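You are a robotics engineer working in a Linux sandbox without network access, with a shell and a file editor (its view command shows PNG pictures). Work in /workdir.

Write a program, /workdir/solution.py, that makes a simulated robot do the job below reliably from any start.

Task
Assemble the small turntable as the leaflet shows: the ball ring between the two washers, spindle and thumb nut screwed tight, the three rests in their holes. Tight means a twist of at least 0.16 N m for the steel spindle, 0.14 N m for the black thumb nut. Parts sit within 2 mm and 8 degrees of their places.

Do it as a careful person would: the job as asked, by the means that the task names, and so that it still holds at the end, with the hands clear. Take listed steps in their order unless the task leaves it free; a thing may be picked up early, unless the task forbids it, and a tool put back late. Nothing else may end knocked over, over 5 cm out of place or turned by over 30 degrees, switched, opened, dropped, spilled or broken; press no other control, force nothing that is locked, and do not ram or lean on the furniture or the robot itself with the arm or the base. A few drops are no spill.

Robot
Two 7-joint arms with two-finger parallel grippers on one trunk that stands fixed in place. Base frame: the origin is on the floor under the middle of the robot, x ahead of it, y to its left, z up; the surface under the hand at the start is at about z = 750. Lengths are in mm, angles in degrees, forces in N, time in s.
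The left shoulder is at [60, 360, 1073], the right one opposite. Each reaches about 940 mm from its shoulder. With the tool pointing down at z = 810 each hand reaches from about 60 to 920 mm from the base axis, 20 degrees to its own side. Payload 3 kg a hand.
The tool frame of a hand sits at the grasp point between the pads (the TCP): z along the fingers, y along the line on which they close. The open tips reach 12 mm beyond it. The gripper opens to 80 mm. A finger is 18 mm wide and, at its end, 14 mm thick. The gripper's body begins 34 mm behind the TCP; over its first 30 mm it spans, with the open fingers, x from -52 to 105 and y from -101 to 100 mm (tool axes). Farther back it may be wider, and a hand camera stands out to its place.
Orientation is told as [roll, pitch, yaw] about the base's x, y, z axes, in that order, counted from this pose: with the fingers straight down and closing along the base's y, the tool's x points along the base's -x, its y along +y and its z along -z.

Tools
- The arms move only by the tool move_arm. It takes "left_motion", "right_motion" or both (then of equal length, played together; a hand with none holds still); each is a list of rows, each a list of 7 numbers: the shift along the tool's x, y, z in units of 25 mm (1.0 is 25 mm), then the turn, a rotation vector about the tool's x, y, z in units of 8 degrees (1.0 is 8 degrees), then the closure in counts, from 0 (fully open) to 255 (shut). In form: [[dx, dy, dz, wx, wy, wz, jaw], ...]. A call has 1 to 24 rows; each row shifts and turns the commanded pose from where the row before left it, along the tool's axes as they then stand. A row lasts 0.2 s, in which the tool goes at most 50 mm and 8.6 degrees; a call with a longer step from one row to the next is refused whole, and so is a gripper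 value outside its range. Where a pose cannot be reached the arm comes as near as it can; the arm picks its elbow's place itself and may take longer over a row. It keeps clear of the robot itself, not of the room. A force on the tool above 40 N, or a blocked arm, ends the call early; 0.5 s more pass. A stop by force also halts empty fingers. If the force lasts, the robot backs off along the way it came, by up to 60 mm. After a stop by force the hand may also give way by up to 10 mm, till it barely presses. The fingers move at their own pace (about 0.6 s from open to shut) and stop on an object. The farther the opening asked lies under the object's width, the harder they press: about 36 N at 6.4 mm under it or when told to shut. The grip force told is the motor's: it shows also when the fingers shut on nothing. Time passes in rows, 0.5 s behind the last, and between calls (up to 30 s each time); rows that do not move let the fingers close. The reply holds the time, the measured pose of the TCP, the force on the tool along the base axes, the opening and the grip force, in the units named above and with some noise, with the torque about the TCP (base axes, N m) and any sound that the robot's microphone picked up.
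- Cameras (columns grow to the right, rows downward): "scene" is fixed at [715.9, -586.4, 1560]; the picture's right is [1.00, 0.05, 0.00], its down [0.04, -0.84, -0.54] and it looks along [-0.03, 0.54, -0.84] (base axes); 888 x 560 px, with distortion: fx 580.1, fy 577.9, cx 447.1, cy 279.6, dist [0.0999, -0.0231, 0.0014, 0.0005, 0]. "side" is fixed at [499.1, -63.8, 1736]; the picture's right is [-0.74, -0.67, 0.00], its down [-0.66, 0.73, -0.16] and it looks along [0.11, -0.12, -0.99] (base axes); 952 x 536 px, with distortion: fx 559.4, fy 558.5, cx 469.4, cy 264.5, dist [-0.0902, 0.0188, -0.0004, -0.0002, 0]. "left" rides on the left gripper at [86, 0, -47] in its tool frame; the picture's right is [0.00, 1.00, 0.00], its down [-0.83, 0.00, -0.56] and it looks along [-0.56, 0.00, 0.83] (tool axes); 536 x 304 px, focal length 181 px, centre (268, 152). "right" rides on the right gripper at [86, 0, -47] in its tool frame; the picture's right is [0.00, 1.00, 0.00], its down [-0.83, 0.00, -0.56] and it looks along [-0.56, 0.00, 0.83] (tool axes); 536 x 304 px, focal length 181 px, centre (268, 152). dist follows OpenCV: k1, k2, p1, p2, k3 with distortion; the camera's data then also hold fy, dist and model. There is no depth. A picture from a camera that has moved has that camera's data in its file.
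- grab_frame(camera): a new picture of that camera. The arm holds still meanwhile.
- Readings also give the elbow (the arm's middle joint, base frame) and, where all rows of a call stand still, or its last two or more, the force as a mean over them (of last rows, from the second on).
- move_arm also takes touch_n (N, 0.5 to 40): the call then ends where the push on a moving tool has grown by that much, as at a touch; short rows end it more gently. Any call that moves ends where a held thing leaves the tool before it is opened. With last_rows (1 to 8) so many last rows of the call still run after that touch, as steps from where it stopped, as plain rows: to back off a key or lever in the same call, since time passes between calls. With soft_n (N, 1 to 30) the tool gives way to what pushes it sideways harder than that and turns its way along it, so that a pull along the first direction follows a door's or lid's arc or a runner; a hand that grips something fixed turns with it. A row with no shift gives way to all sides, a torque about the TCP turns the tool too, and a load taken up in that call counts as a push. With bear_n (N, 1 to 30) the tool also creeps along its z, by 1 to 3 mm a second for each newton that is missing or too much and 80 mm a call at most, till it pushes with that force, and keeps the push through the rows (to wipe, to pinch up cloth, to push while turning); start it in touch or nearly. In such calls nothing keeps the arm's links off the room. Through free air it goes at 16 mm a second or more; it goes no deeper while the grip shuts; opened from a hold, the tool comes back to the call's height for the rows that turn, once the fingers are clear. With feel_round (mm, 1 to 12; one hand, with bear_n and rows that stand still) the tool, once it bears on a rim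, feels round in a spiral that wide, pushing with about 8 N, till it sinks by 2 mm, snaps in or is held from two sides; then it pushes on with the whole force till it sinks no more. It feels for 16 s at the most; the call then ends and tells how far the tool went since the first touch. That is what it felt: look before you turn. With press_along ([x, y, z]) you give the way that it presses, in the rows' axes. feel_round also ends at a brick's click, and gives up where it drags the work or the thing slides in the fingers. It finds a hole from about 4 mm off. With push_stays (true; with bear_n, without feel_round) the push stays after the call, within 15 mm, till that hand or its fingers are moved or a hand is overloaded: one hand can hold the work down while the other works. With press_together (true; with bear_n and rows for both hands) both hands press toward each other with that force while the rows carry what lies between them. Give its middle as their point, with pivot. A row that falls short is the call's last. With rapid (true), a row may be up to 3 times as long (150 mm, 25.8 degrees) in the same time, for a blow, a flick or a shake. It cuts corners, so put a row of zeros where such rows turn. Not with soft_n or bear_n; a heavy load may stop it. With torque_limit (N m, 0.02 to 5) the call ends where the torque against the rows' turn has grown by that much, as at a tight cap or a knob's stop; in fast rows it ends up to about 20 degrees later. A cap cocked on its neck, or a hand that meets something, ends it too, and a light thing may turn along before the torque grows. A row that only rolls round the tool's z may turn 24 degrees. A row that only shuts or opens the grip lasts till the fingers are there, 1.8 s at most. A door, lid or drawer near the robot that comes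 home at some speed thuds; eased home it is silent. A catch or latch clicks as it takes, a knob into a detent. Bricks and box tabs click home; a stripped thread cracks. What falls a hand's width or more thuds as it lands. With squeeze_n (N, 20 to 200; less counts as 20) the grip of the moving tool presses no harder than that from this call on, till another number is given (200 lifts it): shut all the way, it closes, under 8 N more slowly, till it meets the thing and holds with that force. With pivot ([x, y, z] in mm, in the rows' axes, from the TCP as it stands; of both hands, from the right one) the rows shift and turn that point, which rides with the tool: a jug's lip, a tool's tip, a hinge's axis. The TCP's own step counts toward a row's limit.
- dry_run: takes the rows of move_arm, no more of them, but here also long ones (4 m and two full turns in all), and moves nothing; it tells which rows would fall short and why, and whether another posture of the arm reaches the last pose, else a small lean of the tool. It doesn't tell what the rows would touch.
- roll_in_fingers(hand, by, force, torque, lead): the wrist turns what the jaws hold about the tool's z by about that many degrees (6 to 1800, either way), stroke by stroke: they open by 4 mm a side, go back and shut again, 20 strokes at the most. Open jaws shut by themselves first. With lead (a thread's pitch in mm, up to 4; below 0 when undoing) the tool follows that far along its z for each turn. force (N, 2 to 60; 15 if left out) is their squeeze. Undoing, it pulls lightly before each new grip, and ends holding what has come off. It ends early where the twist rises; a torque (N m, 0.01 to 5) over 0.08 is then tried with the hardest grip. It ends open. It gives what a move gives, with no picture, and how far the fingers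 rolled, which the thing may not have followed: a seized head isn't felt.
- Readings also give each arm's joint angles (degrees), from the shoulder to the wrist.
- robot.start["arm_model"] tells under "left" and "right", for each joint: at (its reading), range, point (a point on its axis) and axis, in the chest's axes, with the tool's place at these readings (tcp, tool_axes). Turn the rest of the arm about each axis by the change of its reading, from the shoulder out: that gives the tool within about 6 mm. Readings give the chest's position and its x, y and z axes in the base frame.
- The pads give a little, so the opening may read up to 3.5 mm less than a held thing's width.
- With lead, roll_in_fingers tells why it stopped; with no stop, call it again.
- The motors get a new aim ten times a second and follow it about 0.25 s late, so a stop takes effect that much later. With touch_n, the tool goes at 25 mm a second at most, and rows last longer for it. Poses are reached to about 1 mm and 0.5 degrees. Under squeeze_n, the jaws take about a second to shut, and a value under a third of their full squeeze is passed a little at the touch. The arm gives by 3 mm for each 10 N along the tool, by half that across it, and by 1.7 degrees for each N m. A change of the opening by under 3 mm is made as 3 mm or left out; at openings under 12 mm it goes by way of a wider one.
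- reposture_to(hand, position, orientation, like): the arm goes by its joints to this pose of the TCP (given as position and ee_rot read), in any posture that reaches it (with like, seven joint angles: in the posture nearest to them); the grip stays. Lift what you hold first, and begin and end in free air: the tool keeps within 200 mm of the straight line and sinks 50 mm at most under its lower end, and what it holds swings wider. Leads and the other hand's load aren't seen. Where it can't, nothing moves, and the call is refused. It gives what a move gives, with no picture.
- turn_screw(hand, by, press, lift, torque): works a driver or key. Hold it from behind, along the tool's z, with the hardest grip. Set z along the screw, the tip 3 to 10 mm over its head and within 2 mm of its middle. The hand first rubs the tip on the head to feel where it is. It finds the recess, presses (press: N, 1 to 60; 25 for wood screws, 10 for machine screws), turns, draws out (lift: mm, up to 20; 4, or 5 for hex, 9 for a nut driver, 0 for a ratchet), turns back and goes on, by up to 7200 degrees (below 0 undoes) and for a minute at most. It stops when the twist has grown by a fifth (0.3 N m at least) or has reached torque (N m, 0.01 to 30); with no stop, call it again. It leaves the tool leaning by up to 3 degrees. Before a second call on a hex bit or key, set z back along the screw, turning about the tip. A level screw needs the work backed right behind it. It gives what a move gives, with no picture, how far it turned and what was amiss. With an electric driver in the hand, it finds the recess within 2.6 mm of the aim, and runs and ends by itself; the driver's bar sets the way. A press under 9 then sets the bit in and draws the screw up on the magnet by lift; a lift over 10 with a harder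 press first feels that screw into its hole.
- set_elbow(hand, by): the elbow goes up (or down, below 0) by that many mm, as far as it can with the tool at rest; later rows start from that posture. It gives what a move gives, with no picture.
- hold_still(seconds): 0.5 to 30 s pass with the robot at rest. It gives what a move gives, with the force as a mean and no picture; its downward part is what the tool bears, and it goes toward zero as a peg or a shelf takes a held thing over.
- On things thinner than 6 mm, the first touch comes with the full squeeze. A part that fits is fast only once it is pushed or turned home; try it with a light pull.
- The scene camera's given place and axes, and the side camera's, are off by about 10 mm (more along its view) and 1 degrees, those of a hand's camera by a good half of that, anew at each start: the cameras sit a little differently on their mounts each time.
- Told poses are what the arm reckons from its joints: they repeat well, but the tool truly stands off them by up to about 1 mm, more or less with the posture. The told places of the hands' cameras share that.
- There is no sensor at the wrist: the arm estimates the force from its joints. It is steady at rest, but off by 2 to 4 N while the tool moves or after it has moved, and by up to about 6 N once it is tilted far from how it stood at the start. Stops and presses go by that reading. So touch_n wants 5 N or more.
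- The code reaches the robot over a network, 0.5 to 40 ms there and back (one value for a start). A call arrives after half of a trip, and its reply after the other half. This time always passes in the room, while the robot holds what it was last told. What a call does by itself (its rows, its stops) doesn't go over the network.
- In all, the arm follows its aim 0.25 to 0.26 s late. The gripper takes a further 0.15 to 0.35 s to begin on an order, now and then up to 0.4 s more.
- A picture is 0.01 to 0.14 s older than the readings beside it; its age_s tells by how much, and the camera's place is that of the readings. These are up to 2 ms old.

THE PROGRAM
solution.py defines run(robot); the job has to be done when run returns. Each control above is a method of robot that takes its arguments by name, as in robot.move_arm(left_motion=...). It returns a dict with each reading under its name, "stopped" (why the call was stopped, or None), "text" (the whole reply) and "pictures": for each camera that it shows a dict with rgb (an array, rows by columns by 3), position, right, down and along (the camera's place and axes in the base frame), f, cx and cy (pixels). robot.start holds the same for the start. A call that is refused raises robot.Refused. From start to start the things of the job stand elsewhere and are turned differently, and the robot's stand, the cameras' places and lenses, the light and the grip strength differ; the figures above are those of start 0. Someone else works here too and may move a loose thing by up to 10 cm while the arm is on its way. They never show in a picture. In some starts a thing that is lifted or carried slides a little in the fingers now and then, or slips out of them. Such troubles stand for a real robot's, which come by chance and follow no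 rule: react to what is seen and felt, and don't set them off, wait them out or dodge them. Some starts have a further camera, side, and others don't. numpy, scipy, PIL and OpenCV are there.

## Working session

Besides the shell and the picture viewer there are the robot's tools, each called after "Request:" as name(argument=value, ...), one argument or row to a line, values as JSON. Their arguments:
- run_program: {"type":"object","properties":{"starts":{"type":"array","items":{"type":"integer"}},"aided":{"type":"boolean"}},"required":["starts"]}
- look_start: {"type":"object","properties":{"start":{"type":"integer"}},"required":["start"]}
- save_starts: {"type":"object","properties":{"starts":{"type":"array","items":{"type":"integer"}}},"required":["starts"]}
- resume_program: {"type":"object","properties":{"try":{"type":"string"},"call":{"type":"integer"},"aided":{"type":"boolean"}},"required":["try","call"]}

Start 0 reads:
clock: 0.0
left_position: [581.1, 116.1, 1046.1]
left_ee_rot: [0.0, 0.0, 0.0]
left_force: [0.0, 0.0, 0.0]
left_moment: [0.0, 0.0, 0.0]
left_gripper_width: 80.1
left_gripper_force: 0.2
left_joint angles: [20.3, 6.0, 4.9, 114.8, -0.6, 59.3, 25.5]
left_elbow: [164.9, 314.1, 1379.2]
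right_position: [531.7, -323.7, 1096.4]
right_ee_rot: [0.0, 0.0, 0.0]
right_force: [0.0, 0.0, 0.0]
right_moment: [0.0, 0.0, 0.0]
right_gripper_width: 80.1
right_gripper_force: 0.1
right_joint angles: [-0.6, -13.9, 4.7, 130.2, 1.3, 63.7, 3.4]
right_elbow: [64.0, -353.1, 1399.0]
chest position: [-0.0, -0.2, 1073.0]
chest axes: [[1.0, 0.0, 0.0], [0.0, 1.0, 0.0], [0.0, 0.0, 1.0]]
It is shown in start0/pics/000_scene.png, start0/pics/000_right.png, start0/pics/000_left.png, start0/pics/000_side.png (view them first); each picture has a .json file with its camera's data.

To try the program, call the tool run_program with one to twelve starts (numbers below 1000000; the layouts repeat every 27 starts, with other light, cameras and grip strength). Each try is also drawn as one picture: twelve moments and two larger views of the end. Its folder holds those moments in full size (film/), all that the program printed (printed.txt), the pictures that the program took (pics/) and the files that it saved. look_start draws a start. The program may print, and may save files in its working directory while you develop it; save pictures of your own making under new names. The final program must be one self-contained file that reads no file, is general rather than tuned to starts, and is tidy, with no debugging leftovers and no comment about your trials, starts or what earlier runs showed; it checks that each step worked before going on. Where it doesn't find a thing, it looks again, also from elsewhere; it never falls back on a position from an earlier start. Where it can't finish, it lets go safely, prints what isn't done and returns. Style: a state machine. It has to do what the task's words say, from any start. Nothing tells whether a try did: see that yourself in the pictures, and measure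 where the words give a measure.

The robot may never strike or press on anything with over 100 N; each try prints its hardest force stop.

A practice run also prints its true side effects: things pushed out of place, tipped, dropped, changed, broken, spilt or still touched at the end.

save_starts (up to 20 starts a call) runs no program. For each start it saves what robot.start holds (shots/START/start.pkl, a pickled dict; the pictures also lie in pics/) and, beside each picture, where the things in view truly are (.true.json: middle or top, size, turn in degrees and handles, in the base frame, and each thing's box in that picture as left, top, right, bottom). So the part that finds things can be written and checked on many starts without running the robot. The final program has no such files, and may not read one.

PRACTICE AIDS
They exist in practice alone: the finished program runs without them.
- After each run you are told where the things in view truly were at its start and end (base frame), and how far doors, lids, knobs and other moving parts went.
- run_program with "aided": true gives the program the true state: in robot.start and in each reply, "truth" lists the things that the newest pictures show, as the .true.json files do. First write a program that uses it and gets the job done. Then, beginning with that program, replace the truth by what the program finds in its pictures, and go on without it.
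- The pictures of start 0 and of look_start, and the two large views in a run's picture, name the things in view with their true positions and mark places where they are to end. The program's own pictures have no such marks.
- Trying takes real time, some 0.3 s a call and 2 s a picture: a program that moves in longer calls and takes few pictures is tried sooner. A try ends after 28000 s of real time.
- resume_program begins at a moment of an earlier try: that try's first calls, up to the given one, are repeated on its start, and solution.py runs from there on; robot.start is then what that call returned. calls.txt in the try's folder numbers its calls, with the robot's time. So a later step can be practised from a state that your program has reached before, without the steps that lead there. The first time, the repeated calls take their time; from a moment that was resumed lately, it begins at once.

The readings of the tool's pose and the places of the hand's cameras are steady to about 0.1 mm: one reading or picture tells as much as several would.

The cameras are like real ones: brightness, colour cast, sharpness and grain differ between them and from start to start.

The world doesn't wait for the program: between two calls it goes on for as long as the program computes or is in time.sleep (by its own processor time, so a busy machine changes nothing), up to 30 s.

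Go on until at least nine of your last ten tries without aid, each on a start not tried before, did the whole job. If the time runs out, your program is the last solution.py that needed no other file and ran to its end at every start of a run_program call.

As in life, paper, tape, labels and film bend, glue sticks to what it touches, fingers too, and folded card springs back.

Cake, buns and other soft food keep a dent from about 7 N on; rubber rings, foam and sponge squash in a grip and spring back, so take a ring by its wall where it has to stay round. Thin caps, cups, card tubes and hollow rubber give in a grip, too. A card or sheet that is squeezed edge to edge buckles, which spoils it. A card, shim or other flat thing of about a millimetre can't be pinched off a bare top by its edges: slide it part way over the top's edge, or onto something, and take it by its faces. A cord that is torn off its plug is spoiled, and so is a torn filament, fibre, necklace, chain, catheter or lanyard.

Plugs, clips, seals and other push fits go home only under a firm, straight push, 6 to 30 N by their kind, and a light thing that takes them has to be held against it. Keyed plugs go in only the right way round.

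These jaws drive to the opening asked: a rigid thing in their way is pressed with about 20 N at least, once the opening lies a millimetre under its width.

```bash
cd /workdir; ls -laR . | head -60; nproc; free -g; python3 -c "import cv2, numpy, scipy; print(cv2.__version__, numpy.__version__, scipy.__version__)"; python3 --version
```

```text
.:
total 16
drwxr-xr-x  4 agent agent 4096 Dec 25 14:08 .
drwxr-xr-x 22 root  root  4096 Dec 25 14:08 ..
drwxr-xr-x  2 agent agent 4096 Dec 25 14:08 pics
drwxr-xr-x  3 agent agent 4096 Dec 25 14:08 start0

./pics:
total 8
drwxr-xr-x 2 agent agent 4096 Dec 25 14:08 .
drwxr-xr-x 4 agent agent 4096 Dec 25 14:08 ..

./start0:
total 12
drwxr-xr-x 3 agent agent 4096 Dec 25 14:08 .
drwxr-xr-x 4 agent agent 4096 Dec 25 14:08 ..
drwxr-xr-x 2 agent agent 4096 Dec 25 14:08 pics

./start0/pics:
total 1912
drwxr-xr-x 2 agent agent   4096 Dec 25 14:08 .
drwxr-xr-x 3 agent agent   4096 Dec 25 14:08 ..
-rw-r--r-- 1 agent agent    195 Jan  1  1970 000_left.json
-rw-r--r-- 1 agent agent 282049 Jan  1  1970 000_left.png
-rw-r--r-- 1 agent agent    195 Jan  1  1970 000_right.json
-rw-r--r-- 1 agent agent 273673 Jan  1  1970 000_right.png
-rw-r--r-- 1 agent agent    274 Jan  1  1970 000_scene.json
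-rw-r--r-- 1 agent agent 616792 Jan  1  1970 000_scene.png
-rw-r--r-- 1 agent agent    276 Jan  1  1970 000_side.json
-rw-r--r-- 1 agent agent 754788 Jan  1  1970 000_side.png
2
               total        used        free      shared  buff/cache   available
Mem:               3           0           3           0           0           3
Swap:              0           0           0
4.12.0 2.3.5 1.16.1
Python 3.13.15
```

View /workdir/start0/pics/000_scene.png

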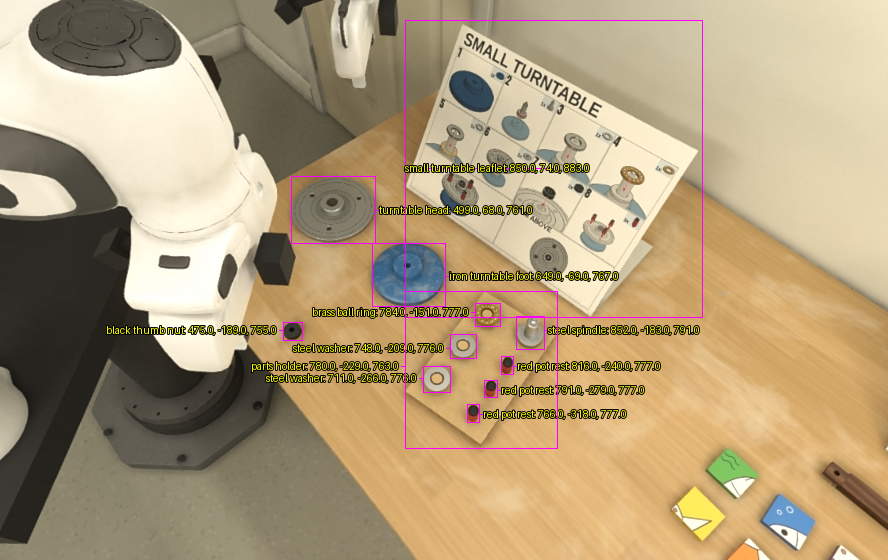

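View /workdir/start0/pics/000_right.png

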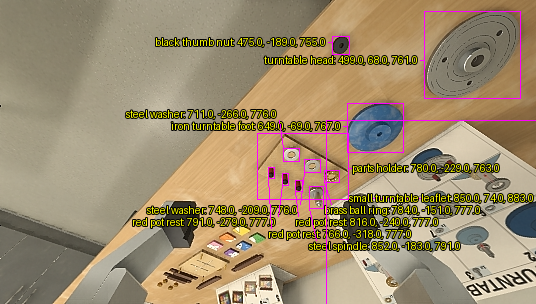

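View /workdir/start0/pics/000_left.png

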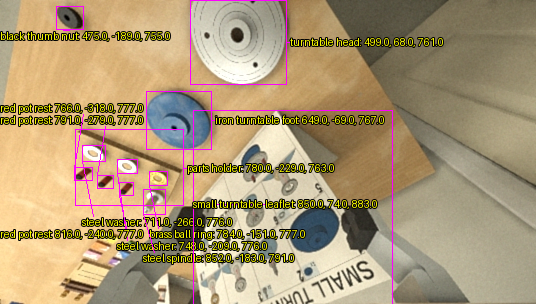

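View /workdir/start0/pics/000_side.png

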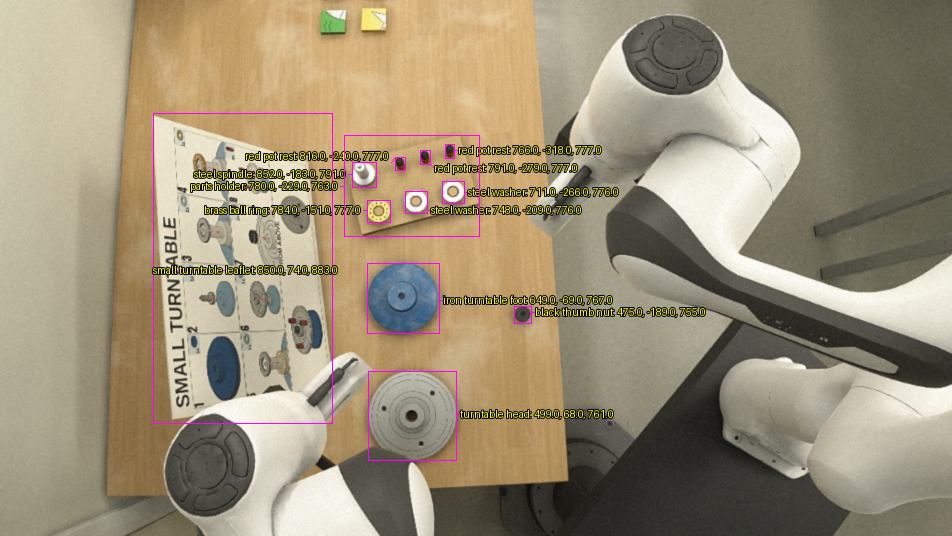

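Request:
save_starts(
  starts=[0,1,2,3,4,5,6,7,8,9,10,11,12,13],
)

```text
shots/0: start.pkl, pics/000_scene.true.json, pics/000_right.true.json, pics/000_left.true.json, pics/000_side.true.json
shots/1: start.pkl, pics/000_scene.true.json, pics/000_right.true.json, pics/000_left.true.json, pics/000_side.true.json
shots/2: start.pkl, pics/000_scene.true.json, pics/000_right.true.json, pics/000_left.true.json, pics/000_side.true.json
shots/3: start.pkl, pics/000_scene.true.json, pics/000_right.true.json, pics/000_left.true.json, pics/000_side.true.json
shots/4: start.pkl, pics/000_scene.true.json, pics/000_right.true.json, pics/000_left.true.json, pics/000_side.true.json
shots/5: start.pkl, pics/000_scene.true.json, pics/000_right.true.json, pics/000_left.true.json, pics/000_side.true.json
shots/6: start.pkl, pics/000_scene.true.json, pics/000_right.true.json, pics/000_left.true.json, pics/000_side.true.json
shots/7: start.pkl, pics/000_scene.true.json, pics/000_right.true.json, pics/000_left.true.json, pics/000_side.true.json
shots/8: start.pkl, pics/000_scene.true.json, pics/000_right.true.json, pics/000_left.true.json, pics/000_side.true.json
shots/9: start.pkl, pics/000_scene.true.json, pics/000_right.true.json, pics/000_left.true.json, pics/000_side.true.json
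shots/10: start.pkl, pics/000_scene.true.json, pics/000_right.true.json, pics/000_left.true.json, pics/000_side.true.json
shots/11: start.pkl, pics/000_scene.true.json, pics/000_right.true.json, pics/000_left.true.json, pics/000_side.true.json
shots/12: start.pkl, pics/000_scene.true.json, pics/000_right.true.json, pics/000_left.true.json, pics/000_side.true.json
shots/13: start.pkl, pics/000_scene.true.json, pics/000_right.true.json, pics/000_left.true.json, pics/000_side.true.json
```

```bash
cd /workdir; cat start0/pics/*.json; ls -R shots | head -40
```

```text
{"position": [495.5, 117.0, 1094.4], "right": [-0.0004, 1.0, -0.0008], "down": [0.8267, 0.0007, 0.5627], "along": [0.5627, -0.0005, -0.8267], "f": 180.6, "cx": 268.0, "cy": 152.0, "age_s": 0.101}{"position": [445.2, -323.6, 1143.2], "right": [0.0005, 1.0, -0.0012], "down": [0.8268, 0.0003, 0.5624], "along": [0.5624, -0.0013, -0.8268], "f": 180.6, "cx": 268.0, "cy": 152.0, "age_s": 0.107}{"position": [715.9, -586.4, 1560.0], "right": [0.9989, 0.0468, 0.0], "down": [0.0393, -0.8376, -0.5449], "along": [-0.0255, 0.5443, -0.8385], "f": 580.1, "cx": 447.1, "cy": 279.6, "fy": 577.9, "dist": [0.0999, -0.0231, 0.0014, 0.0005, 0], "model": "radial", "age_s": 0.104}{"position": [499.1, -63.8, 1736.0], "right": [-0.744, -0.6682, 0.0], "down": [-0.6594, 0.7342, -0.1618], "along": [0.1081, -0.1204, -0.9868], "f": 559.4, "cx": 469.4, "cy": 264.5, "fy": 558.5, "dist": [-0.0902, 0.0188, -0.0004, -0.0002, 0], "model": "radial", "age_s": 0.108}shots:
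0
1
10
11
12
13
2
3
4
5
6
7
8
9

shots/0:
pics
start.pkl

shots/0/pics:
000_left.json
000_left.png
000_left.true.json
000_right.json
000_right.png
000_right.true.json
000_scene.json
000_scene.png
000_scene.true.json
000_side.json
000_side.png
000_side.true.json

shots/1:
pics
start.pkl

shots/1/pics:
000_left.json
```

Request:
save_starts(
  starts=[14,15,16,17,18,19,20,21,22,23,24,25,26],
)

```text
shots/14: start.pkl, pics/000_scene.true.json, pics/000_right.true.json, pics/000_left.true.json, pics/000_side.true.json
shots/15: start.pkl, pics/000_scene.true.json, pics/000_right.true.json, pics/000_left.true.json, pics/000_side.true.json
shots/16: start.pkl, pics/000_scene.true.json, pics/000_right.true.json, pics/000_left.true.json, pics/000_side.true.json
shots/17: start.pkl, pics/000_scene.true.json, pics/000_right.true.json, pics/000_left.true.json, pics/000_side.true.json
shots/18: start.pkl, pics/000_scene.true.json, pics/000_right.true.json, pics/000_left.true.json, pics/000_side.true.json
shots/19: start.pkl, pics/000_scene.true.json, pics/000_right.true.json, pics/000_left.true.json, pics/000_side.true.json
shots/20: start.pkl, pics/000_scene.true.json, pics/000_right.true.json, pics/000_left.true.json, pics/000_side.true.json
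shots/21: start.pkl, pics/000_scene.true.json, pics/000_right.true.json, pics/000_left.true.json, pics/000_side.true.json
shots/22: start.pkl, pics/000_scene.true.json, pics/000_right.true.json, pics/000_left.true.json, pics/000_side.true.json
shots/23: start.pkl, pics/000_scene.true.json, pics/000_right.true.json, pics/000_left.true.json, pics/000_side.true.json
shots/24: start.pkl, pics/000_scene.true.json, pics/000_right.true.json, pics/000_left.true.json, pics/000_side.true.json
shots/25: start.pkl, pics/000_scene.true.json, pics/000_right.true.json, pics/000_left.true.json, pics/000_side.true.json
shots/26: start.pkl, pics/000_scene.true.json, pics/000_right.true.json, pics/000_left.true.json, pics/000_side.true.json
```

```bash
cd /workdir; cat shots/0/pics/000_scene.true.json; echo; python3 -c "
import pickle
d=pickle.load(open('shots/0/start.pkl','rb'))
for k,v in d.items():
    if k=='pictures':
        for c,p in v.items(): print(c,{a:(b if a!='rgb' else b.shape) for a,b in p.items()})
    else: print(k, repr(v))
"
```

```text
{"time_s": 0.0, "things": [{"name": "iron turntable foot", "centre": [649.0, -69.0, 767.0], "size": [124.0, 124.0, 34.0], "yaw": -65.0, "tilt": 0, "foot_top_z": [750.0, 784.0], "box": [372, 243, 445, 306]}, {"name": "steel washer", "centre": [711.0, -266.0, 776.0], "size": [40.0, 40.0, 4.0], "yaw": -32.0, "tilt": 0, "foot_top_z": [774.0, 778.0], "box": [423, 366, 450, 392]}, {"name": "brass ball ring", "centre": [784.0, -151.0, 777.0], "size": [40.0, 40.0, 6.0], "yaw": -32.0, "tilt": 0, "foot_top_z": [774.0, 780.0], "box": [475, 303, 500, 326]}, {"name": "steel washer", "centre": [748.0, -209.0, 776.0], "size": [40.0, 40.0, 4.0], "yaw": -32.0, "tilt": 0, "foot_top_z": [774.0, 778.0], "box": [450, 334, 476, 358]}, {"name": "turntable head",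 "centre": [499.0, 68.0, 761.0], "size": [148.0, 150.0, 23.0], "yaw": -60.0, "tilt": 0, "foot_top_z": [750.0, 773.0], "box": [291, 176, 375, 243]}, {"name": "red pot rest", "centre": [816.0, -240.0, 777.0], "size": [16.0, 16.0, 40.0], "yaw": -32.0, "tilt": 0, "foot_top_z": [757.0, 797.0], "box": [501, 356, 513, 374]}, {"name": "red pot rest", "centre": [791.0, -279.0, 777.0], "size": [16.0, 16.0, 40.0], "yaw": -32.0, "tilt": 0, "foot_top_z": [757.0, 797.0], "box": [484, 380, 497, 397]}, {"name": "red pot rest", "centre": [766.0, -318.0, 777.0], "size": [16.0, 16.0, 40.0], "yaw": -32.0, "tilt": 0, "foot_top_z": [757.0, 797.0], "box": [467, 404, 479, 422]}, {"name": "steel spindle", "centre": [852.0, -183.0, 791.0], "size": [42.0, 42.0, 68.0], "yaw": 148.0, "tilt": 0, "foot_top_z": [757.0, 825.0], "box": [516, 316, 544, 349]}, {"name": "black thumb nut", "centre": [475.0, -189.0, 755.0], "size": [28.0, 28.0, 11.0], "yaw": -68.0, "tilt": 0, "foot_top_z": [750.0, 761.0], "box": [283, 322, 302, 340]}, {"name": "small turntable leaflet", "centre": [850.0, 74.0, 883.0], "size": [420.0, 193.0, 265.0], "yaw": -39.0, "tilt": 0, "foot_top_z": [750.0, 1015.0], "box": [405, 20, 702, 317]}, {"name": "parts holder", "centre": [780.0, -229.0, 763.0], "size": [136.0, 216.0, 27.0], "yaw": -32.0, "tilt": 0, "foot_top_z": [750.0, 777.0], "box": [405, 291, 557, 448]}]}
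stopped None
text 'clock: 0.0\nleft_position: [581.1, 116.1, 1046.1]\nleft_ee_rot: [0.0, 0.0, 0.0]\nleft_force: [0.0, 0.0, 0.0]\nleft_moment: [0.0, 0.0, 0.0]\nleft_gripper_width: 80.1\nleft_gripper_force: 0.2\nleft_joint angles: [20.3, 6.0, 4.9, 114.8, -0.6, 59.3, 25.5]\nleft_elbow: [164.9, 314.1, 1379.2]\nright_position: [531.7, -323.7, 1096.4]\nright_ee_rot: [0.0, 0.0, 0.0]\nright_force: [0.0, 0.0, 0.0]\nright_moment: [0.0, 0.0, 0.0]\nright_gripper_width: 80.1\nright_gripper_force: 0.1\nright_joint angles: [-0.6, -13.9, 4.7, 130.2, 1.3, 63.7, 3.4]\nright_elbow: [64.0, -353.1, 1399.0]\nchest position: [-0.0, -0.2, 1073.0]\nchest axes: [[1.0, 0.0, 0.0], [0.0, 1.0, 0.0], [0.0, 0.0, 1.0]]'
clock 0.0
left_position [581.1, 116.1, 1046.1]
left_ee_rot [0.0, 0.0, 0.0]
left_force [0.0, 0.0, 0.0]
left_moment [0.0, 0.0, 0.0]
left_gripper_width 80.1
left_gripper_force 0.2
left_joint angles [20.3, 6.0, 4.9, 114.8, -0.6, 59.3, 25.5]
left_elbow [164.9, 314.1, 1379.2]
right_position [531.7, -323.7, 1096.4]
right_ee_rot [0.0, 0.0, 0.0]
right_force [0.0, 0.0, 0.0]
right_moment [0.0, 0.0, 0.0]
right_gripper_width 80.1
right_gripper_force 0.1
right_joint angles [-0.6, -13.9, 4.7, 130.2, 1.3, 63.7, 3.4]
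right_elbow [64.0, -353.1, 1399.0]
chest position [-0.0, -0.2, 1073.0]
chest axes [[1.0, 0.0, 0.0], [0.0, 1.0, 0.0], [0.0, 0.0, 1.0]]
scene {'position': array([ 715.9, -586.4, 1560. ]), 'right': array([0.9989, 0.0468, 0.    ]), 'down': array([ 0.0393, -0.8376, -0.5449]), 'along': array([-0.0255,  0.5443, -0.8385]), 'f': 580.1, 'cx': 447.1, 'cy': 279.6, 'fy': 577.9, 'dist': array([ 0.0999, -0.0231,  0.0014,  0.0005,  0.    ]), 'model': 'radial', 'age_s': 0.104, 'rgb': (560, 888, 3)}
right {'position': array([ 445.2, -323.6, 1143.2]), 'right': array([ 5.0e-04,  1.0e+00, -1.2e-03]), 'down': array([8.268e-01, 3.000e-04, 5.624e-01]), 'along': array([ 0.5624, -0.0013, -0.8268]), 'f': 180.6, 'cx': 268.0, 'cy': 152.0, 'age_s': 0.107, 'rgb': (304, 536, 3)}
left {'position': array([ 495.5,  117. , 1094.4]), 'right': array([-4.e-04,  1.e+00, -8.e-04]), 'down': array([8.267e-01, 7.000e-04, 5.627e-01]), 'along': array([ 5.627e-01, -5.000e-04, -8.267e-01]), 'f': 180.6, 'cx': 268.0, 'cy': 152.0, 'age_s': 0.101, 'rgb': (304, 536, 3)}
side {'position': array([ 499.1,  -63.8, 1736. ]), 'right': array([-0.744 , -0.6682,  0.    ]), 'down': array([-0.6594,  0.7342, -0.1618]), 'along': array([ 0.1081, -0.1204, -0.9868]), 'f': 559.4, 'cx': 469.4, 'cy': 264.5, 'fy': 558.5, 'dist': array([-0.0902,  0.0188, -0.0004, -0.0002,  0.    ]), 'model': 'radial', 'age_s': 0.108, 'rgb': (536, 952, 3)}
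arm_model {'left': {'at': [20.29, 6.02, 4.92, 114.75, -0.59, 59.26, 25.5], 'range': [[-164.0, 164.0], [-99.0, 99.0], [-164.0, 164.0], [6.0, 174.0], [-164.0, 164.0], [-33.0, 179.0], [-209.0, 119.0]], 'point': [[60.0, 360.0, 0.0], [60.0, 360.0, 0.0], [91.1, 348.5, 314.3], [165.3, 313.5, 305.6], [501.7, 154.2, 180.2], [501.7, 154.2, 180.2], [581.1, 116.3, 73.2]], 'axis': [[0.0, 0.0, -1.0], [0.3467, 0.938, 0.0], [-0.0983, 0.0364, -0.9945], [0.4254, 0.905, -0.009], [-0.7758, 0.3698, 0.5113], [0.4302, 0.9027, -0.0001], [0.0001, 0.0, 1.0]], 'slides': [False, False, False, False, False, False, False], 'tcp': [581.1, 116.3, -26.8], 'tool_axes': [[-1.0, -0.0003, 0.0001], [-0.0003, 1.0, 0.0], [-0.0001, 0.0, -1.0]]}, 'right': {'at': [-0.56, -13.89, 4.66, 130.16, 1.25, 63.72, 3.43], 'range': [[-164.0, 164.0], [-99.0, 99.0], [-164.0, 164.0], [6.0, 174.0], [-164.0, 164.0], [-33.0, 179.0], [-209.0, 119.0]], 'point': [[60.0, -360.0, 0.0], [60.0, -360.0, 0.0], [-15.9, -359.3, 306.8], [64.0, -353.3, 326.5], [444.0, -328.9, 230.3], [444.0, -328.9, 230.3], [531.8, -323.7, 123.3]], 'axis': [[0.0, 0.0, 1.0], [0.0098, 1.0, 0.0], [-0.2401, 0.0023, 0.9708], [-0.0691, 0.9974, -0.0195], [0.8949, 0.0533, -0.4431], [-0.0594, 0.9982, 0.0001], [-0.0004, 0.0001, -1.0]], 'slides': [False, False, False, False, False, False, False], 'tcp': [531.8, -323.7, 23.3], 'tool_axes': [[-1.0, 0.0004, 0.0004], [0.0004, 1.0, 0.0001], [-0.0004, 0.0001, -1.0]]}}
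```

View /workdir/shots/0/pics/000_scene.png

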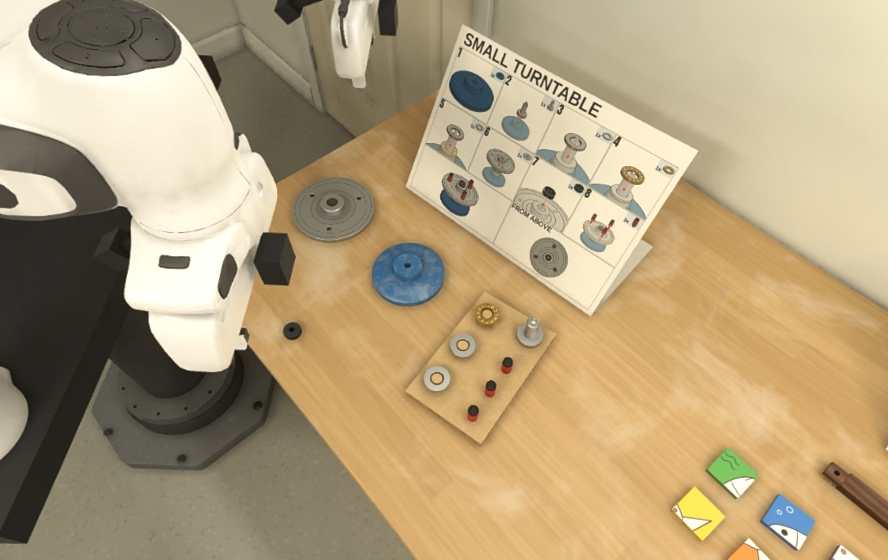

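```bash
cd /workdir; mkdir -p dev view; cat > dev/ov.py <<'E'
import json,pickle,numpy as np
from PIL import Image
for s in range(27):
    d=pickle.load(open(f'shots/{s}/start.pkl','rb'))
    th={}
    for c in ['scene','side','left','right']:
        try: t=json.load(open(f'shots/{s}/pics/000_{c}.true.json'))
        except: continue
        for x in t['things']: th[(x['name'],tuple(x['centre']))]=x
    print('---',s,list(d['pictures']), d['left_position'],d['left_ee_rot'],d['right_position'],d['right_ee_rot'],d['chest position'],d['pictures']['scene']['position'])
    o=[]
    for (n,c),x in sorted(th.items()):
        o.append(f"{n.split()[-1]}{[int(v) for v in c]}"+(f"{[int(v) for v in x['size']]}y{x['yaw']:.0f}" if n.split()[-1] in('holder','leaflet','head','foot') else ''))
    print(' '.join(o).replace(', ',','))
for k in range(3):
    W=Image.new('RGB',(666*3,420*3))
    for i in range(9):
        im=Image.open(f'shots/{k*9+i}/pics/000_scene.png').convert('RGB'); im.thumbnail((666,420))
        W.paste(im,((i%3)*666,(i//3)*420))
    W.save(f'view/ov{k}.png')
im=Image.open('shots/0/pics/000_scene.png').crop((395,10,715,330)).resize((1280,1280),Image.LANCZOS); im.save('view/leaf.png')
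E
python3 dev/ov.py
```

```text
--- 0 ['scene', 'right', 'left', 'side'] [581.1, 116.1, 1046.1] [0.0, 0.0, 0.0] [531.7, -323.7, 1096.4] [0.0, 0.0, 0.0] [-0.0, -0.2, 1073.0] [ 715.9 -586.4 1560. ]
nut[475,-189,755] ring[784,-151,777] foot[649,-69,767][124,124,34]y-65 holder[780,-229,763][136,216,27]y-32 rest[766,-318,777] rest[791,-279,777] rest[816,-240,777] leaflet[850,74,883][420,193,265]y-39 spindle[852,-183,791] washer[711,-266,776] washer[748,-209,776] head[499,68,761][148,150,23]y-60
--- 1 ['scene', 'right', 'left', 'side'] [608.7, 123.9, 1072.4] [-0.1, 0.0, -0.1] [566.9, -354.9, 1078.3] [0.0, 0.1, 0.0] [-0.0, 0.1, 1072.9] [  50.6   63.1 1525.9]
nut[451,-173,755] ring[751,-181,777] foot[655,-88,767][124,124,34]y-42 holder[725,-254,763][136,216,27]y-49 rest[687,-336,777] rest[722,-305,777] rest[756,-275,777] leaflet[738,155,883][420,193,265]y-49 spindle[807,-230,791] washer[649,-271,776] washer[700,-226,776] head[497,9,761][148,150,23]y136
--- 2 ['scene', 'right', 'left', 'side'] [467.8, 250.6, 1093.4] [0.0, 0.0, 0.0] [537.2, -95.1, 1074.8] [0.0, 0.0, 0.0] [0.1, -0.1, 1073.0] [  36.4   45.2 1524.3]
nut[540,60,755] ring[762,39,777] foot[629,142,767][124,124,34]y-44 holder[774,-38,763][136,216,27]y-20 rest[779,-128,777] rest[795,-85,777] rest[811,-41,777] spindle[835,22,791] washer[715,-89,776] washer[738,-25,776] head[525,294,761][148,150,23]y-123
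--- 3 ['scene', 'right', 'left', 'side'] [504.0, 250.6, 1021.3] [0.0, -0.1, -0.2] [472.8, -240.9, 1101.1] [0.0, 0.0, 0.0] [0.0, -0.1, 1073.1] [ 728.6 -583.2 1485. ]
nut[408,69,755] ring[793,-48,777] foot[535,29,767][124,124,34]y-20 rest[658,-147,777] rest[703,-139,777] rest[749,-131,777] leaflet[846,301,883][420,193,265]y-46 spindle[816,-119,791] washer[659,-72,776] washer[726,-60,776] head[586,228,761][148,150,23]y-42
--- 4 ['scene', 'right', 'left', 'side'] [667.4, 123.9, 1012.9] [0.0, 0.0, 0.0] [489.7, -299.9, 1095.2] [0.0, -0.1, 0.0] [0.2, 0.0, 1072.9] [ -23.5 -142.1 1398.1]
nut[520,-55,755] ring[840,-174,777] foot[720,-81,767][124,124,34]y-49 rest[806,-338,777] rest[834,-301,777] rest[862,-265,777] leaflet[952,55,883][420,193,265]y-41 spindle[904,-212,791] washer[756,-281,776] washer[798,-227,776] head[576,94,761][148,150,23]y130
--- 5 ['scene', 'right', 'left', 'side'] [555.0, 260.2, 1052.1] [0.1, 0.0, 0.1] [654.7, -238.2, 1100.9] [0.1, 0.1, 0.0] [-0.2, -0.0, 1073.1] [  73.4   38.5 1562. ]
nut[407,91,755] ring[801,-46,777] foot[567,-22,767][124,124,34]y138 holder[759,-112,763][136,216,27]y-61 rest[705,-183,777] rest[745,-160,777] rest[785,-138,777] leaflet[803,306,883][420,193,265]y-37 spindle[845,-106,791] washer[681,-111,776] washer[741,-78,776] head[515,215,761][148,150,23]y117
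--- 6 ['scene', 'right', 'left', 'side'] [627.7, 268.5, 1003.1] [0.0, 0.0, 0.0] [613.7, -311.3, 1002.1] [0.0, 0.0, -0.1] [0.1, -0.0, 1073.0] [ -98.3   30.3 1907.3]
nut[455,25,755] ring[772,-12,777] foot[567,-35,767][124,124,34]y-48 holder[784,-89,763][136,216,27]y-21 rest[788,-179,777] rest[805,-136,777] rest[821,-93,777] leaflet[904,229,883][420,193,265]y-36 spindle[845,-29,791] washer[724,-140,776] washer[748,-76,776] head[534,232,761][148,150,23]y180
--- 7 ['scene', 'right', 'left', 'side'] [625.6, 125.8, 1049.9] [0.1, 0.1, 0.0] [492.1, -354.7, 1079.0] [0.0, 0.0, 0.0] [-0.1, 0.0, 1072.8] [ 600.9 -842.3 1394.4]
nut[460,-28,755] ring[806,-115,777] foot[701,-11,767][124,124,34]y32 rest[815,-282,777] rest[833,-240,777] rest[851,-197,777] leaflet[788,193,883][420,193,265]y-49 spindle[878,-135,791] washer[752,-240,776] washer[779,-178,776] head[561,-129,761][148,150,23]y-52
--- 8 ['scene', 'right', 'left', 'side'] [490.7, 292.2, 1095.2] [0.0, 0.0, 0.0] [511.6, -208.3, 1016.1] [0.0, 0.0, 0.0] [-0.1, 0.0, 1073.1] [-369.2  145.8 1564.5]
nut[498,4,755] ring[782,25,777] foot[687,108,767][124,124,34]y60 holder[762,-50,763][136,216,27]y-44 rest[730,-134,777] rest[762,-101,777] rest[794,-68,777] spindle[842,-20,791] washer[687,-72,776] washer[734,-23,776] head[517,221,761][148,150,23]y-34
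--- 9 ['scene', 'right', 'left', 'side'] [490.0, 272.8, 1079.7] [0.0, 0.0, 0.0] [612.7, -281.0, 1088.6] [0.0, 0.0, 0.0] [0.0, 0.1, 1073.0] [1421.1 -180.  1706.2]
nut[586,-30,755] ring[765,-13,777] foot[677,127,767][124,124,34]y-144 holder[742,-87,763][136,216,27]y-47 rest[706,-170,777] rest[740,-138,777] rest[773,-107,777] leaflet[818,321,883][420,193,265]y-56 spindle[823,-61,791] washer[666,-106,776] washer[716,-60,776] head[482,202,761][148,150,23]y-138
--- 10 ['scene', 'right', 'left', 'side'] [558.7, 141.3, 1032.5] [0.0, 0.0, 0.0] [504.1, -266.7, 1088.3] [0.0, 0.0, -0.1] [0.0, 0.0, 1072.8] [ 772.4 -536.1 1597. ]
nut[571,-111,755] ring[722,-91,777] foot[642,36,767][124,124,34]y-44 holder[714,-168,763][136,216,27]y-35 rest[696,-256,777] rest[723,-218,777] rest[749,-181,777] leaflet[912,154,883][420,193,265]y-30 spindle[789,-125,791] washer[644,-202,776] washer[683,-146,776] head[434,124,761][148,150,23]y-52
--- 11 ['scene', 'right', 'left', 'side'] [569.5, 364.2, 1045.1] [0.0, 0.0, 0.0] [650.0, -163.7, 1003.2] [0.0, 0.0, 0.0] [0.1, 0.2, 1073.0] [ -86.3  180.3 1438.2]
nut[466,38,755] ring[695,-14,777] foot[588,113,767][124,124,34]y127 holder[717,-88,763][136,216,27]y-13 rest[734,-176,777] rest[744,-131,777] rest[754,-87,777] leaflet[876,151,883][420,193,265]y-48 spindle[769,-20,791] washer[665,-146,776] washer[680,-80,776] head[500,293,761][148,150,23]y119
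--- 12 ['scene', 'right', 'left', 'side'] [656.3, 189.0, 1080.8] [0.0, 0.0, 0.0] [579.0, -336.0, 1086.5] [0.0, 0.0, -0.1] [0.0, -0.0, 1072.9] [ -88.6  255.7 1324.9]
nut[533,-57,755] ring[768,-76,777] foot[692,64,767][124,124,34]y-135 holder[743,-149,763][136,216,27]y-48 rest[707,-231,777] rest[741,-200,777] rest[775,-169,777] leaflet[799,286,883][420,193,265]y-45 spindle[825,-124,791] washer[668,-167,776] washer[718,-121,776] head[420,102,761][148,150,23]y-15
--- 13 ['scene', 'right', 'left', 'side'] [612.5, 168.9, 1053.7] [0.0, 0.0, 0.0] [571.5, -210.1, 1058.5] [0.0, 0.0, 0.0] [0.0, 0.1, 1072.8] [-101.3  125.  1348. ]
nut[577,-110,755] ring[745,-82,777] foot[654,28,767][124,124,34]y-64 holder[749,-160,763][136,216,27]y-26 rest[744,-249,777] rest[765,-208,777] rest[785,-167,777] leaflet[881,110,883][420,193,265]y-46 spindle[816,-106,791] washer[684,-204,776] washer[715,-143,776] head[508,159,761][148,150,23]y29
--- 14 ['scene', 'right', 'left', 'side'] [593.8, 141.2, 1078.0] [0.0, -0.2, -0.2] [496.8, -433.0, 1027.2] [0.0, -0.1, 0.0] [0.1, -0.1, 1073.0] [ -19.1  -13.7 1454.5]
nut[414,-76,755] ring[764,-183,777] foot[583,-137,767][124,124,34]y125 holder[763,-261,763][136,216,27]y-30 rest[752,-350,777] rest[776,-311,777] rest[799,-271,777] leaflet[822,129,883][420,193,265]y-31 spindle[833,-212,791] washer[695,-301,776] washer[730,-242,776] head[508,51,761][148,150,23]y-57
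--- 15 ['scene', 'right', 'left', 'side'] [495.7, 239.7, 1092.7] [0.0, -0.1, -0.2] [551.9, -303.9, 1082.6] [-0.1, -0.1, 0.1] [0.1, -0.1, 1073.2] [ 869.7 -602.2 1435.2]
nut[520,-25,755] ring[780,-70,777] foot[655,41,767][124,124,34]y93 holder[763,-146,763][136,216,27]y-42 rest[734,-231,777] rest[765,-197,777] rest[796,-163,777] spindle[842,-113,791] washer[689,-171,776] washer[735,-121,776] head[533,199,761][148,150,23]y38
--- 16 ['scene', 'right', 'left', 'side'] [632.0, 116.8, 1056.2] [0.0, 0.0, 0.0] [532.5, -352.3, 1045.5] [0.0, 0.1, -0.1] [-0.1, 0.0, 1073.0] [ -70.2 -174.6 1473. ]
nut[582,-144,755] ring[767,-181,777] foot[650,-29,767][124,124,34]y-104 holder[733,-251,763][136,216,27]y-55 rest[686,-328,777] rest[724,-301,777] rest[761,-275,777] leaflet[831,125,883][420,193,265]y-35 spindle[817,-236,791] washer[655,-259,776] washer[711,-220,776] head[411,22,761][148,150,23]y142
--- 17 ['scene', 'right', 'left', 'side'] [574.1, 322.8, 1087.3] [0.1, 0.0, 0.0] [618.5, -202.1, 1099.7] [0.0, 0.0, 0.0] [0.4, -0.0, 1072.9] [  71.2  177.5 1569. ]
nut[540,-112,755] ring[789,-21,777] foot[397,76,767][124,124,34]y134 holder[789,-99,763][136,216,27]y-30 rest[780,-188,777] rest[802,-148,777] rest[825,-108,777] leaflet[839,208,883][420,193,265]y-48 spindle[859,-49,791] washer[722,-139,776] washer[756,-80,776] head[534,189,761][148,150,23]y-151
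--- 18 ['scene', 'right', 'left', 'side'] [600.2, 229.3, 1091.1] [0.0, 0.0, 0.0] [483.5, -265.4, 1092.9] [0.0, 0.1, -0.1] [0.1, -0.0, 1072.9] [ 765.2 -775.  1776.1]
nut[452,64,755] ring[767,-95,777] foot[653,40,767][124,124,34]y100 holder[737,-167,763][136,216,27]y-52 rest[695,-246,777] rest[731,-218,777] rest[767,-189,777] leaflet[912,160,883][420,193,265]y-55 spindle[821,-148,791] washer[660,-179,776] washer[714,-137,776] head[534,193,761][148,150,23]y122
--- 19 ['scene', 'right', 'left', 'side'] [555.5, 273.7, 1092.6] [0.0, 0.0, 0.0] [597.2, -285.0, 1077.1] [-0.1, 0.0, 0.0] [0.1, 0.1, 1073.0] [ 767.9 -632.9 1319.7]
nut[648,-10,755] ring[750,-15,777] foot[688,123,767][124,124,34]y115 holder[756,-92,763][136,216,27]y-25 rest[753,-182,777] rest[773,-140,777] rest[792,-99,777] leaflet[852,310,883][420,193,265]y-51 spindle[822,-37,791] washer[692,-138,776] washer[721,-76,776] head[465,163,761][148,150,23]y145
--- 20 ['scene', 'right', 'left', 'side'] [409.2, -33.2, 1075.9] [0.0, 0.0, 0.1] [363.7, -404.9, 1022.2] [0.0, 0.0, -0.1] [0.1, -0.1, 1073.0] [   0.  -892.5 1504.6]
nut[334,-436,755] ring[489,-631,777] foot[493,-408,767][124,124,34]y-172 holder[412,-648,763][136,216,27]y-107 rest[324,-658,777] rest[368,-672,777] rest[412,-685,777] leaflet[727,-524,883][420,193,265]y-88 spindle[477,-705,791] washer[358,-592,776] washer[423,-611,776] head[396,-215,761][148,150,23]y137
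--- 21 ['scene', 'right', 'left', 'side'] [558.1, 166.0, 1040.4] [0.0, 0.0, 0.0] [543.7, -338.6, 1063.3] [0.0, 0.0, 0.0] [0.0, 0.1, 1073.0] [-350.1  248.4 1528.5]
nut[551,-230,755] ring[761,-178,777] foot[607,-43,767][124,124,34]y13 holder[752,-255,763][136,216,27]y-36 rest[733,-342,777] rest[760,-305,777] rest[787,-268,777] leaflet[758,150,883][420,193,265]y-50 spindle[827,-213,791] washer[681,-288,776] washer[721,-233,776] head[404,11,761][148,150,23]y-138
--- 22 ['scene', 'right', 'left', 'side'] [604.8, 304.6, 1045.0] [0.0, 0.0, 0.0] [585.4, -274.9, 1007.6] [0.0, 0.0, 0.0] [0.1, -0.0, 1073.0] [ 810.1 -499.6 1495. ]
nut[624,-15,755] ring[751,-26,777] foot[682,112,767][124,124,34]y167 holder[723,-99,763][136,216,27]y-50 rest[683,-179,777] rest[718,-149,777] rest[754,-120,777] leaflet[800,337,883][420,193,265]y-50 spindle[806,-76,791] washer[646,-113,776] washer[699,-69,776] head[450,160,761][148,150,23]y-20
--- 23 ['scene', 'right', 'left', 'side'] [521.1, 194.2, 1083.6] [0.1, 0.1, -0.1] [560.4, -184.2, 1089.0] [0.0, 0.0, 0.0] [-0.0, -0.2, 1073.0] [ 718.4 -792.3 1713.8]
nut[410,69,755] ring[754,-28,777] foot[631,97,767][124,124,34]y3 holder[762,-105,763][136,216,27]y-24 rest[762,-195,777] rest[781,-153,777] rest[799,-110,777] leaflet[840,264,883][420,193,265]y-50 spindle[826,-48,791] washer[700,-152,776] washer[727,-90,776] head[502,267,761][148,150,23]y168
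--- 24 ['scene', 'right', 'left', 'side'] [532.6, 157.8, 1050.8] [0.0, 0.0, 0.0] [557.1, -247.8, 1075.9] [0.0, 0.0, 0.0] [0.1, 0.1, 1073.0] [ 913.6 -546.4 1518. ]
nut[548,-120,755] ring[790,-119,777] foot[648,-40,767][124,124,34]y-104 holder[773,-195,763][136,216,27]y-42 rest[744,-280,777] rest[775,-246,777] rest[806,-212,777] leaflet[855,158,883][420,193,265]y-39 spindle[852,-162,791] washer[699,-220,776] washer[745,-170,776] head[507,111,761][148,150,23]y92
--- 25 ['scene', 'right', 'left', 'side'] [646.2, 133.4, 1065.6] [0.0, 0.0, -0.1] [510.5, -315.7, 1100.0] [0.0, 0.0, 0.0] [0.1, 0.1, 1073.1] [ -93.7  172.6 1341.7]
nut[484,-190,755] ring[731,-188,777] foot[589,-78,767][124,124,34]y75 holder[699,-259,763][136,216,27]y-54 rest[653,-336,777] rest[691,-309,777] rest[728,-282,777] leaflet[880,27,883][420,193,265]y-59 spindle[783,-242,791] washer[621,-268,776] washer[676,-228,776] head[461,91,761][148,150,23]y-113
--- 26 ['scene', 'right', 'left', 'side'] [562.3, 111.3, 1094.6] [0.0, 0.0, 0.0] [419.2, -342.8, 1010.2] [0.0, -0.1, 0.0] [-0.0, -0.1, 1073.1] [  894.5 -1089.6  1507.5]
nut[454,-100,755] ring[815,-189,777] foot[633,-86,767][124,124,34]y-52 holder[764,-248,763][136,216,27]y-70 rest[699,-310,777] rest[742,-294,777] rest[786,-279,777] leaflet[793,168,883][420,193,265]y-49 spindle[850,-256,791] washer[687,-235,776] washer[751,-212,776] head[528,110,761][148,150,23]y-116
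```

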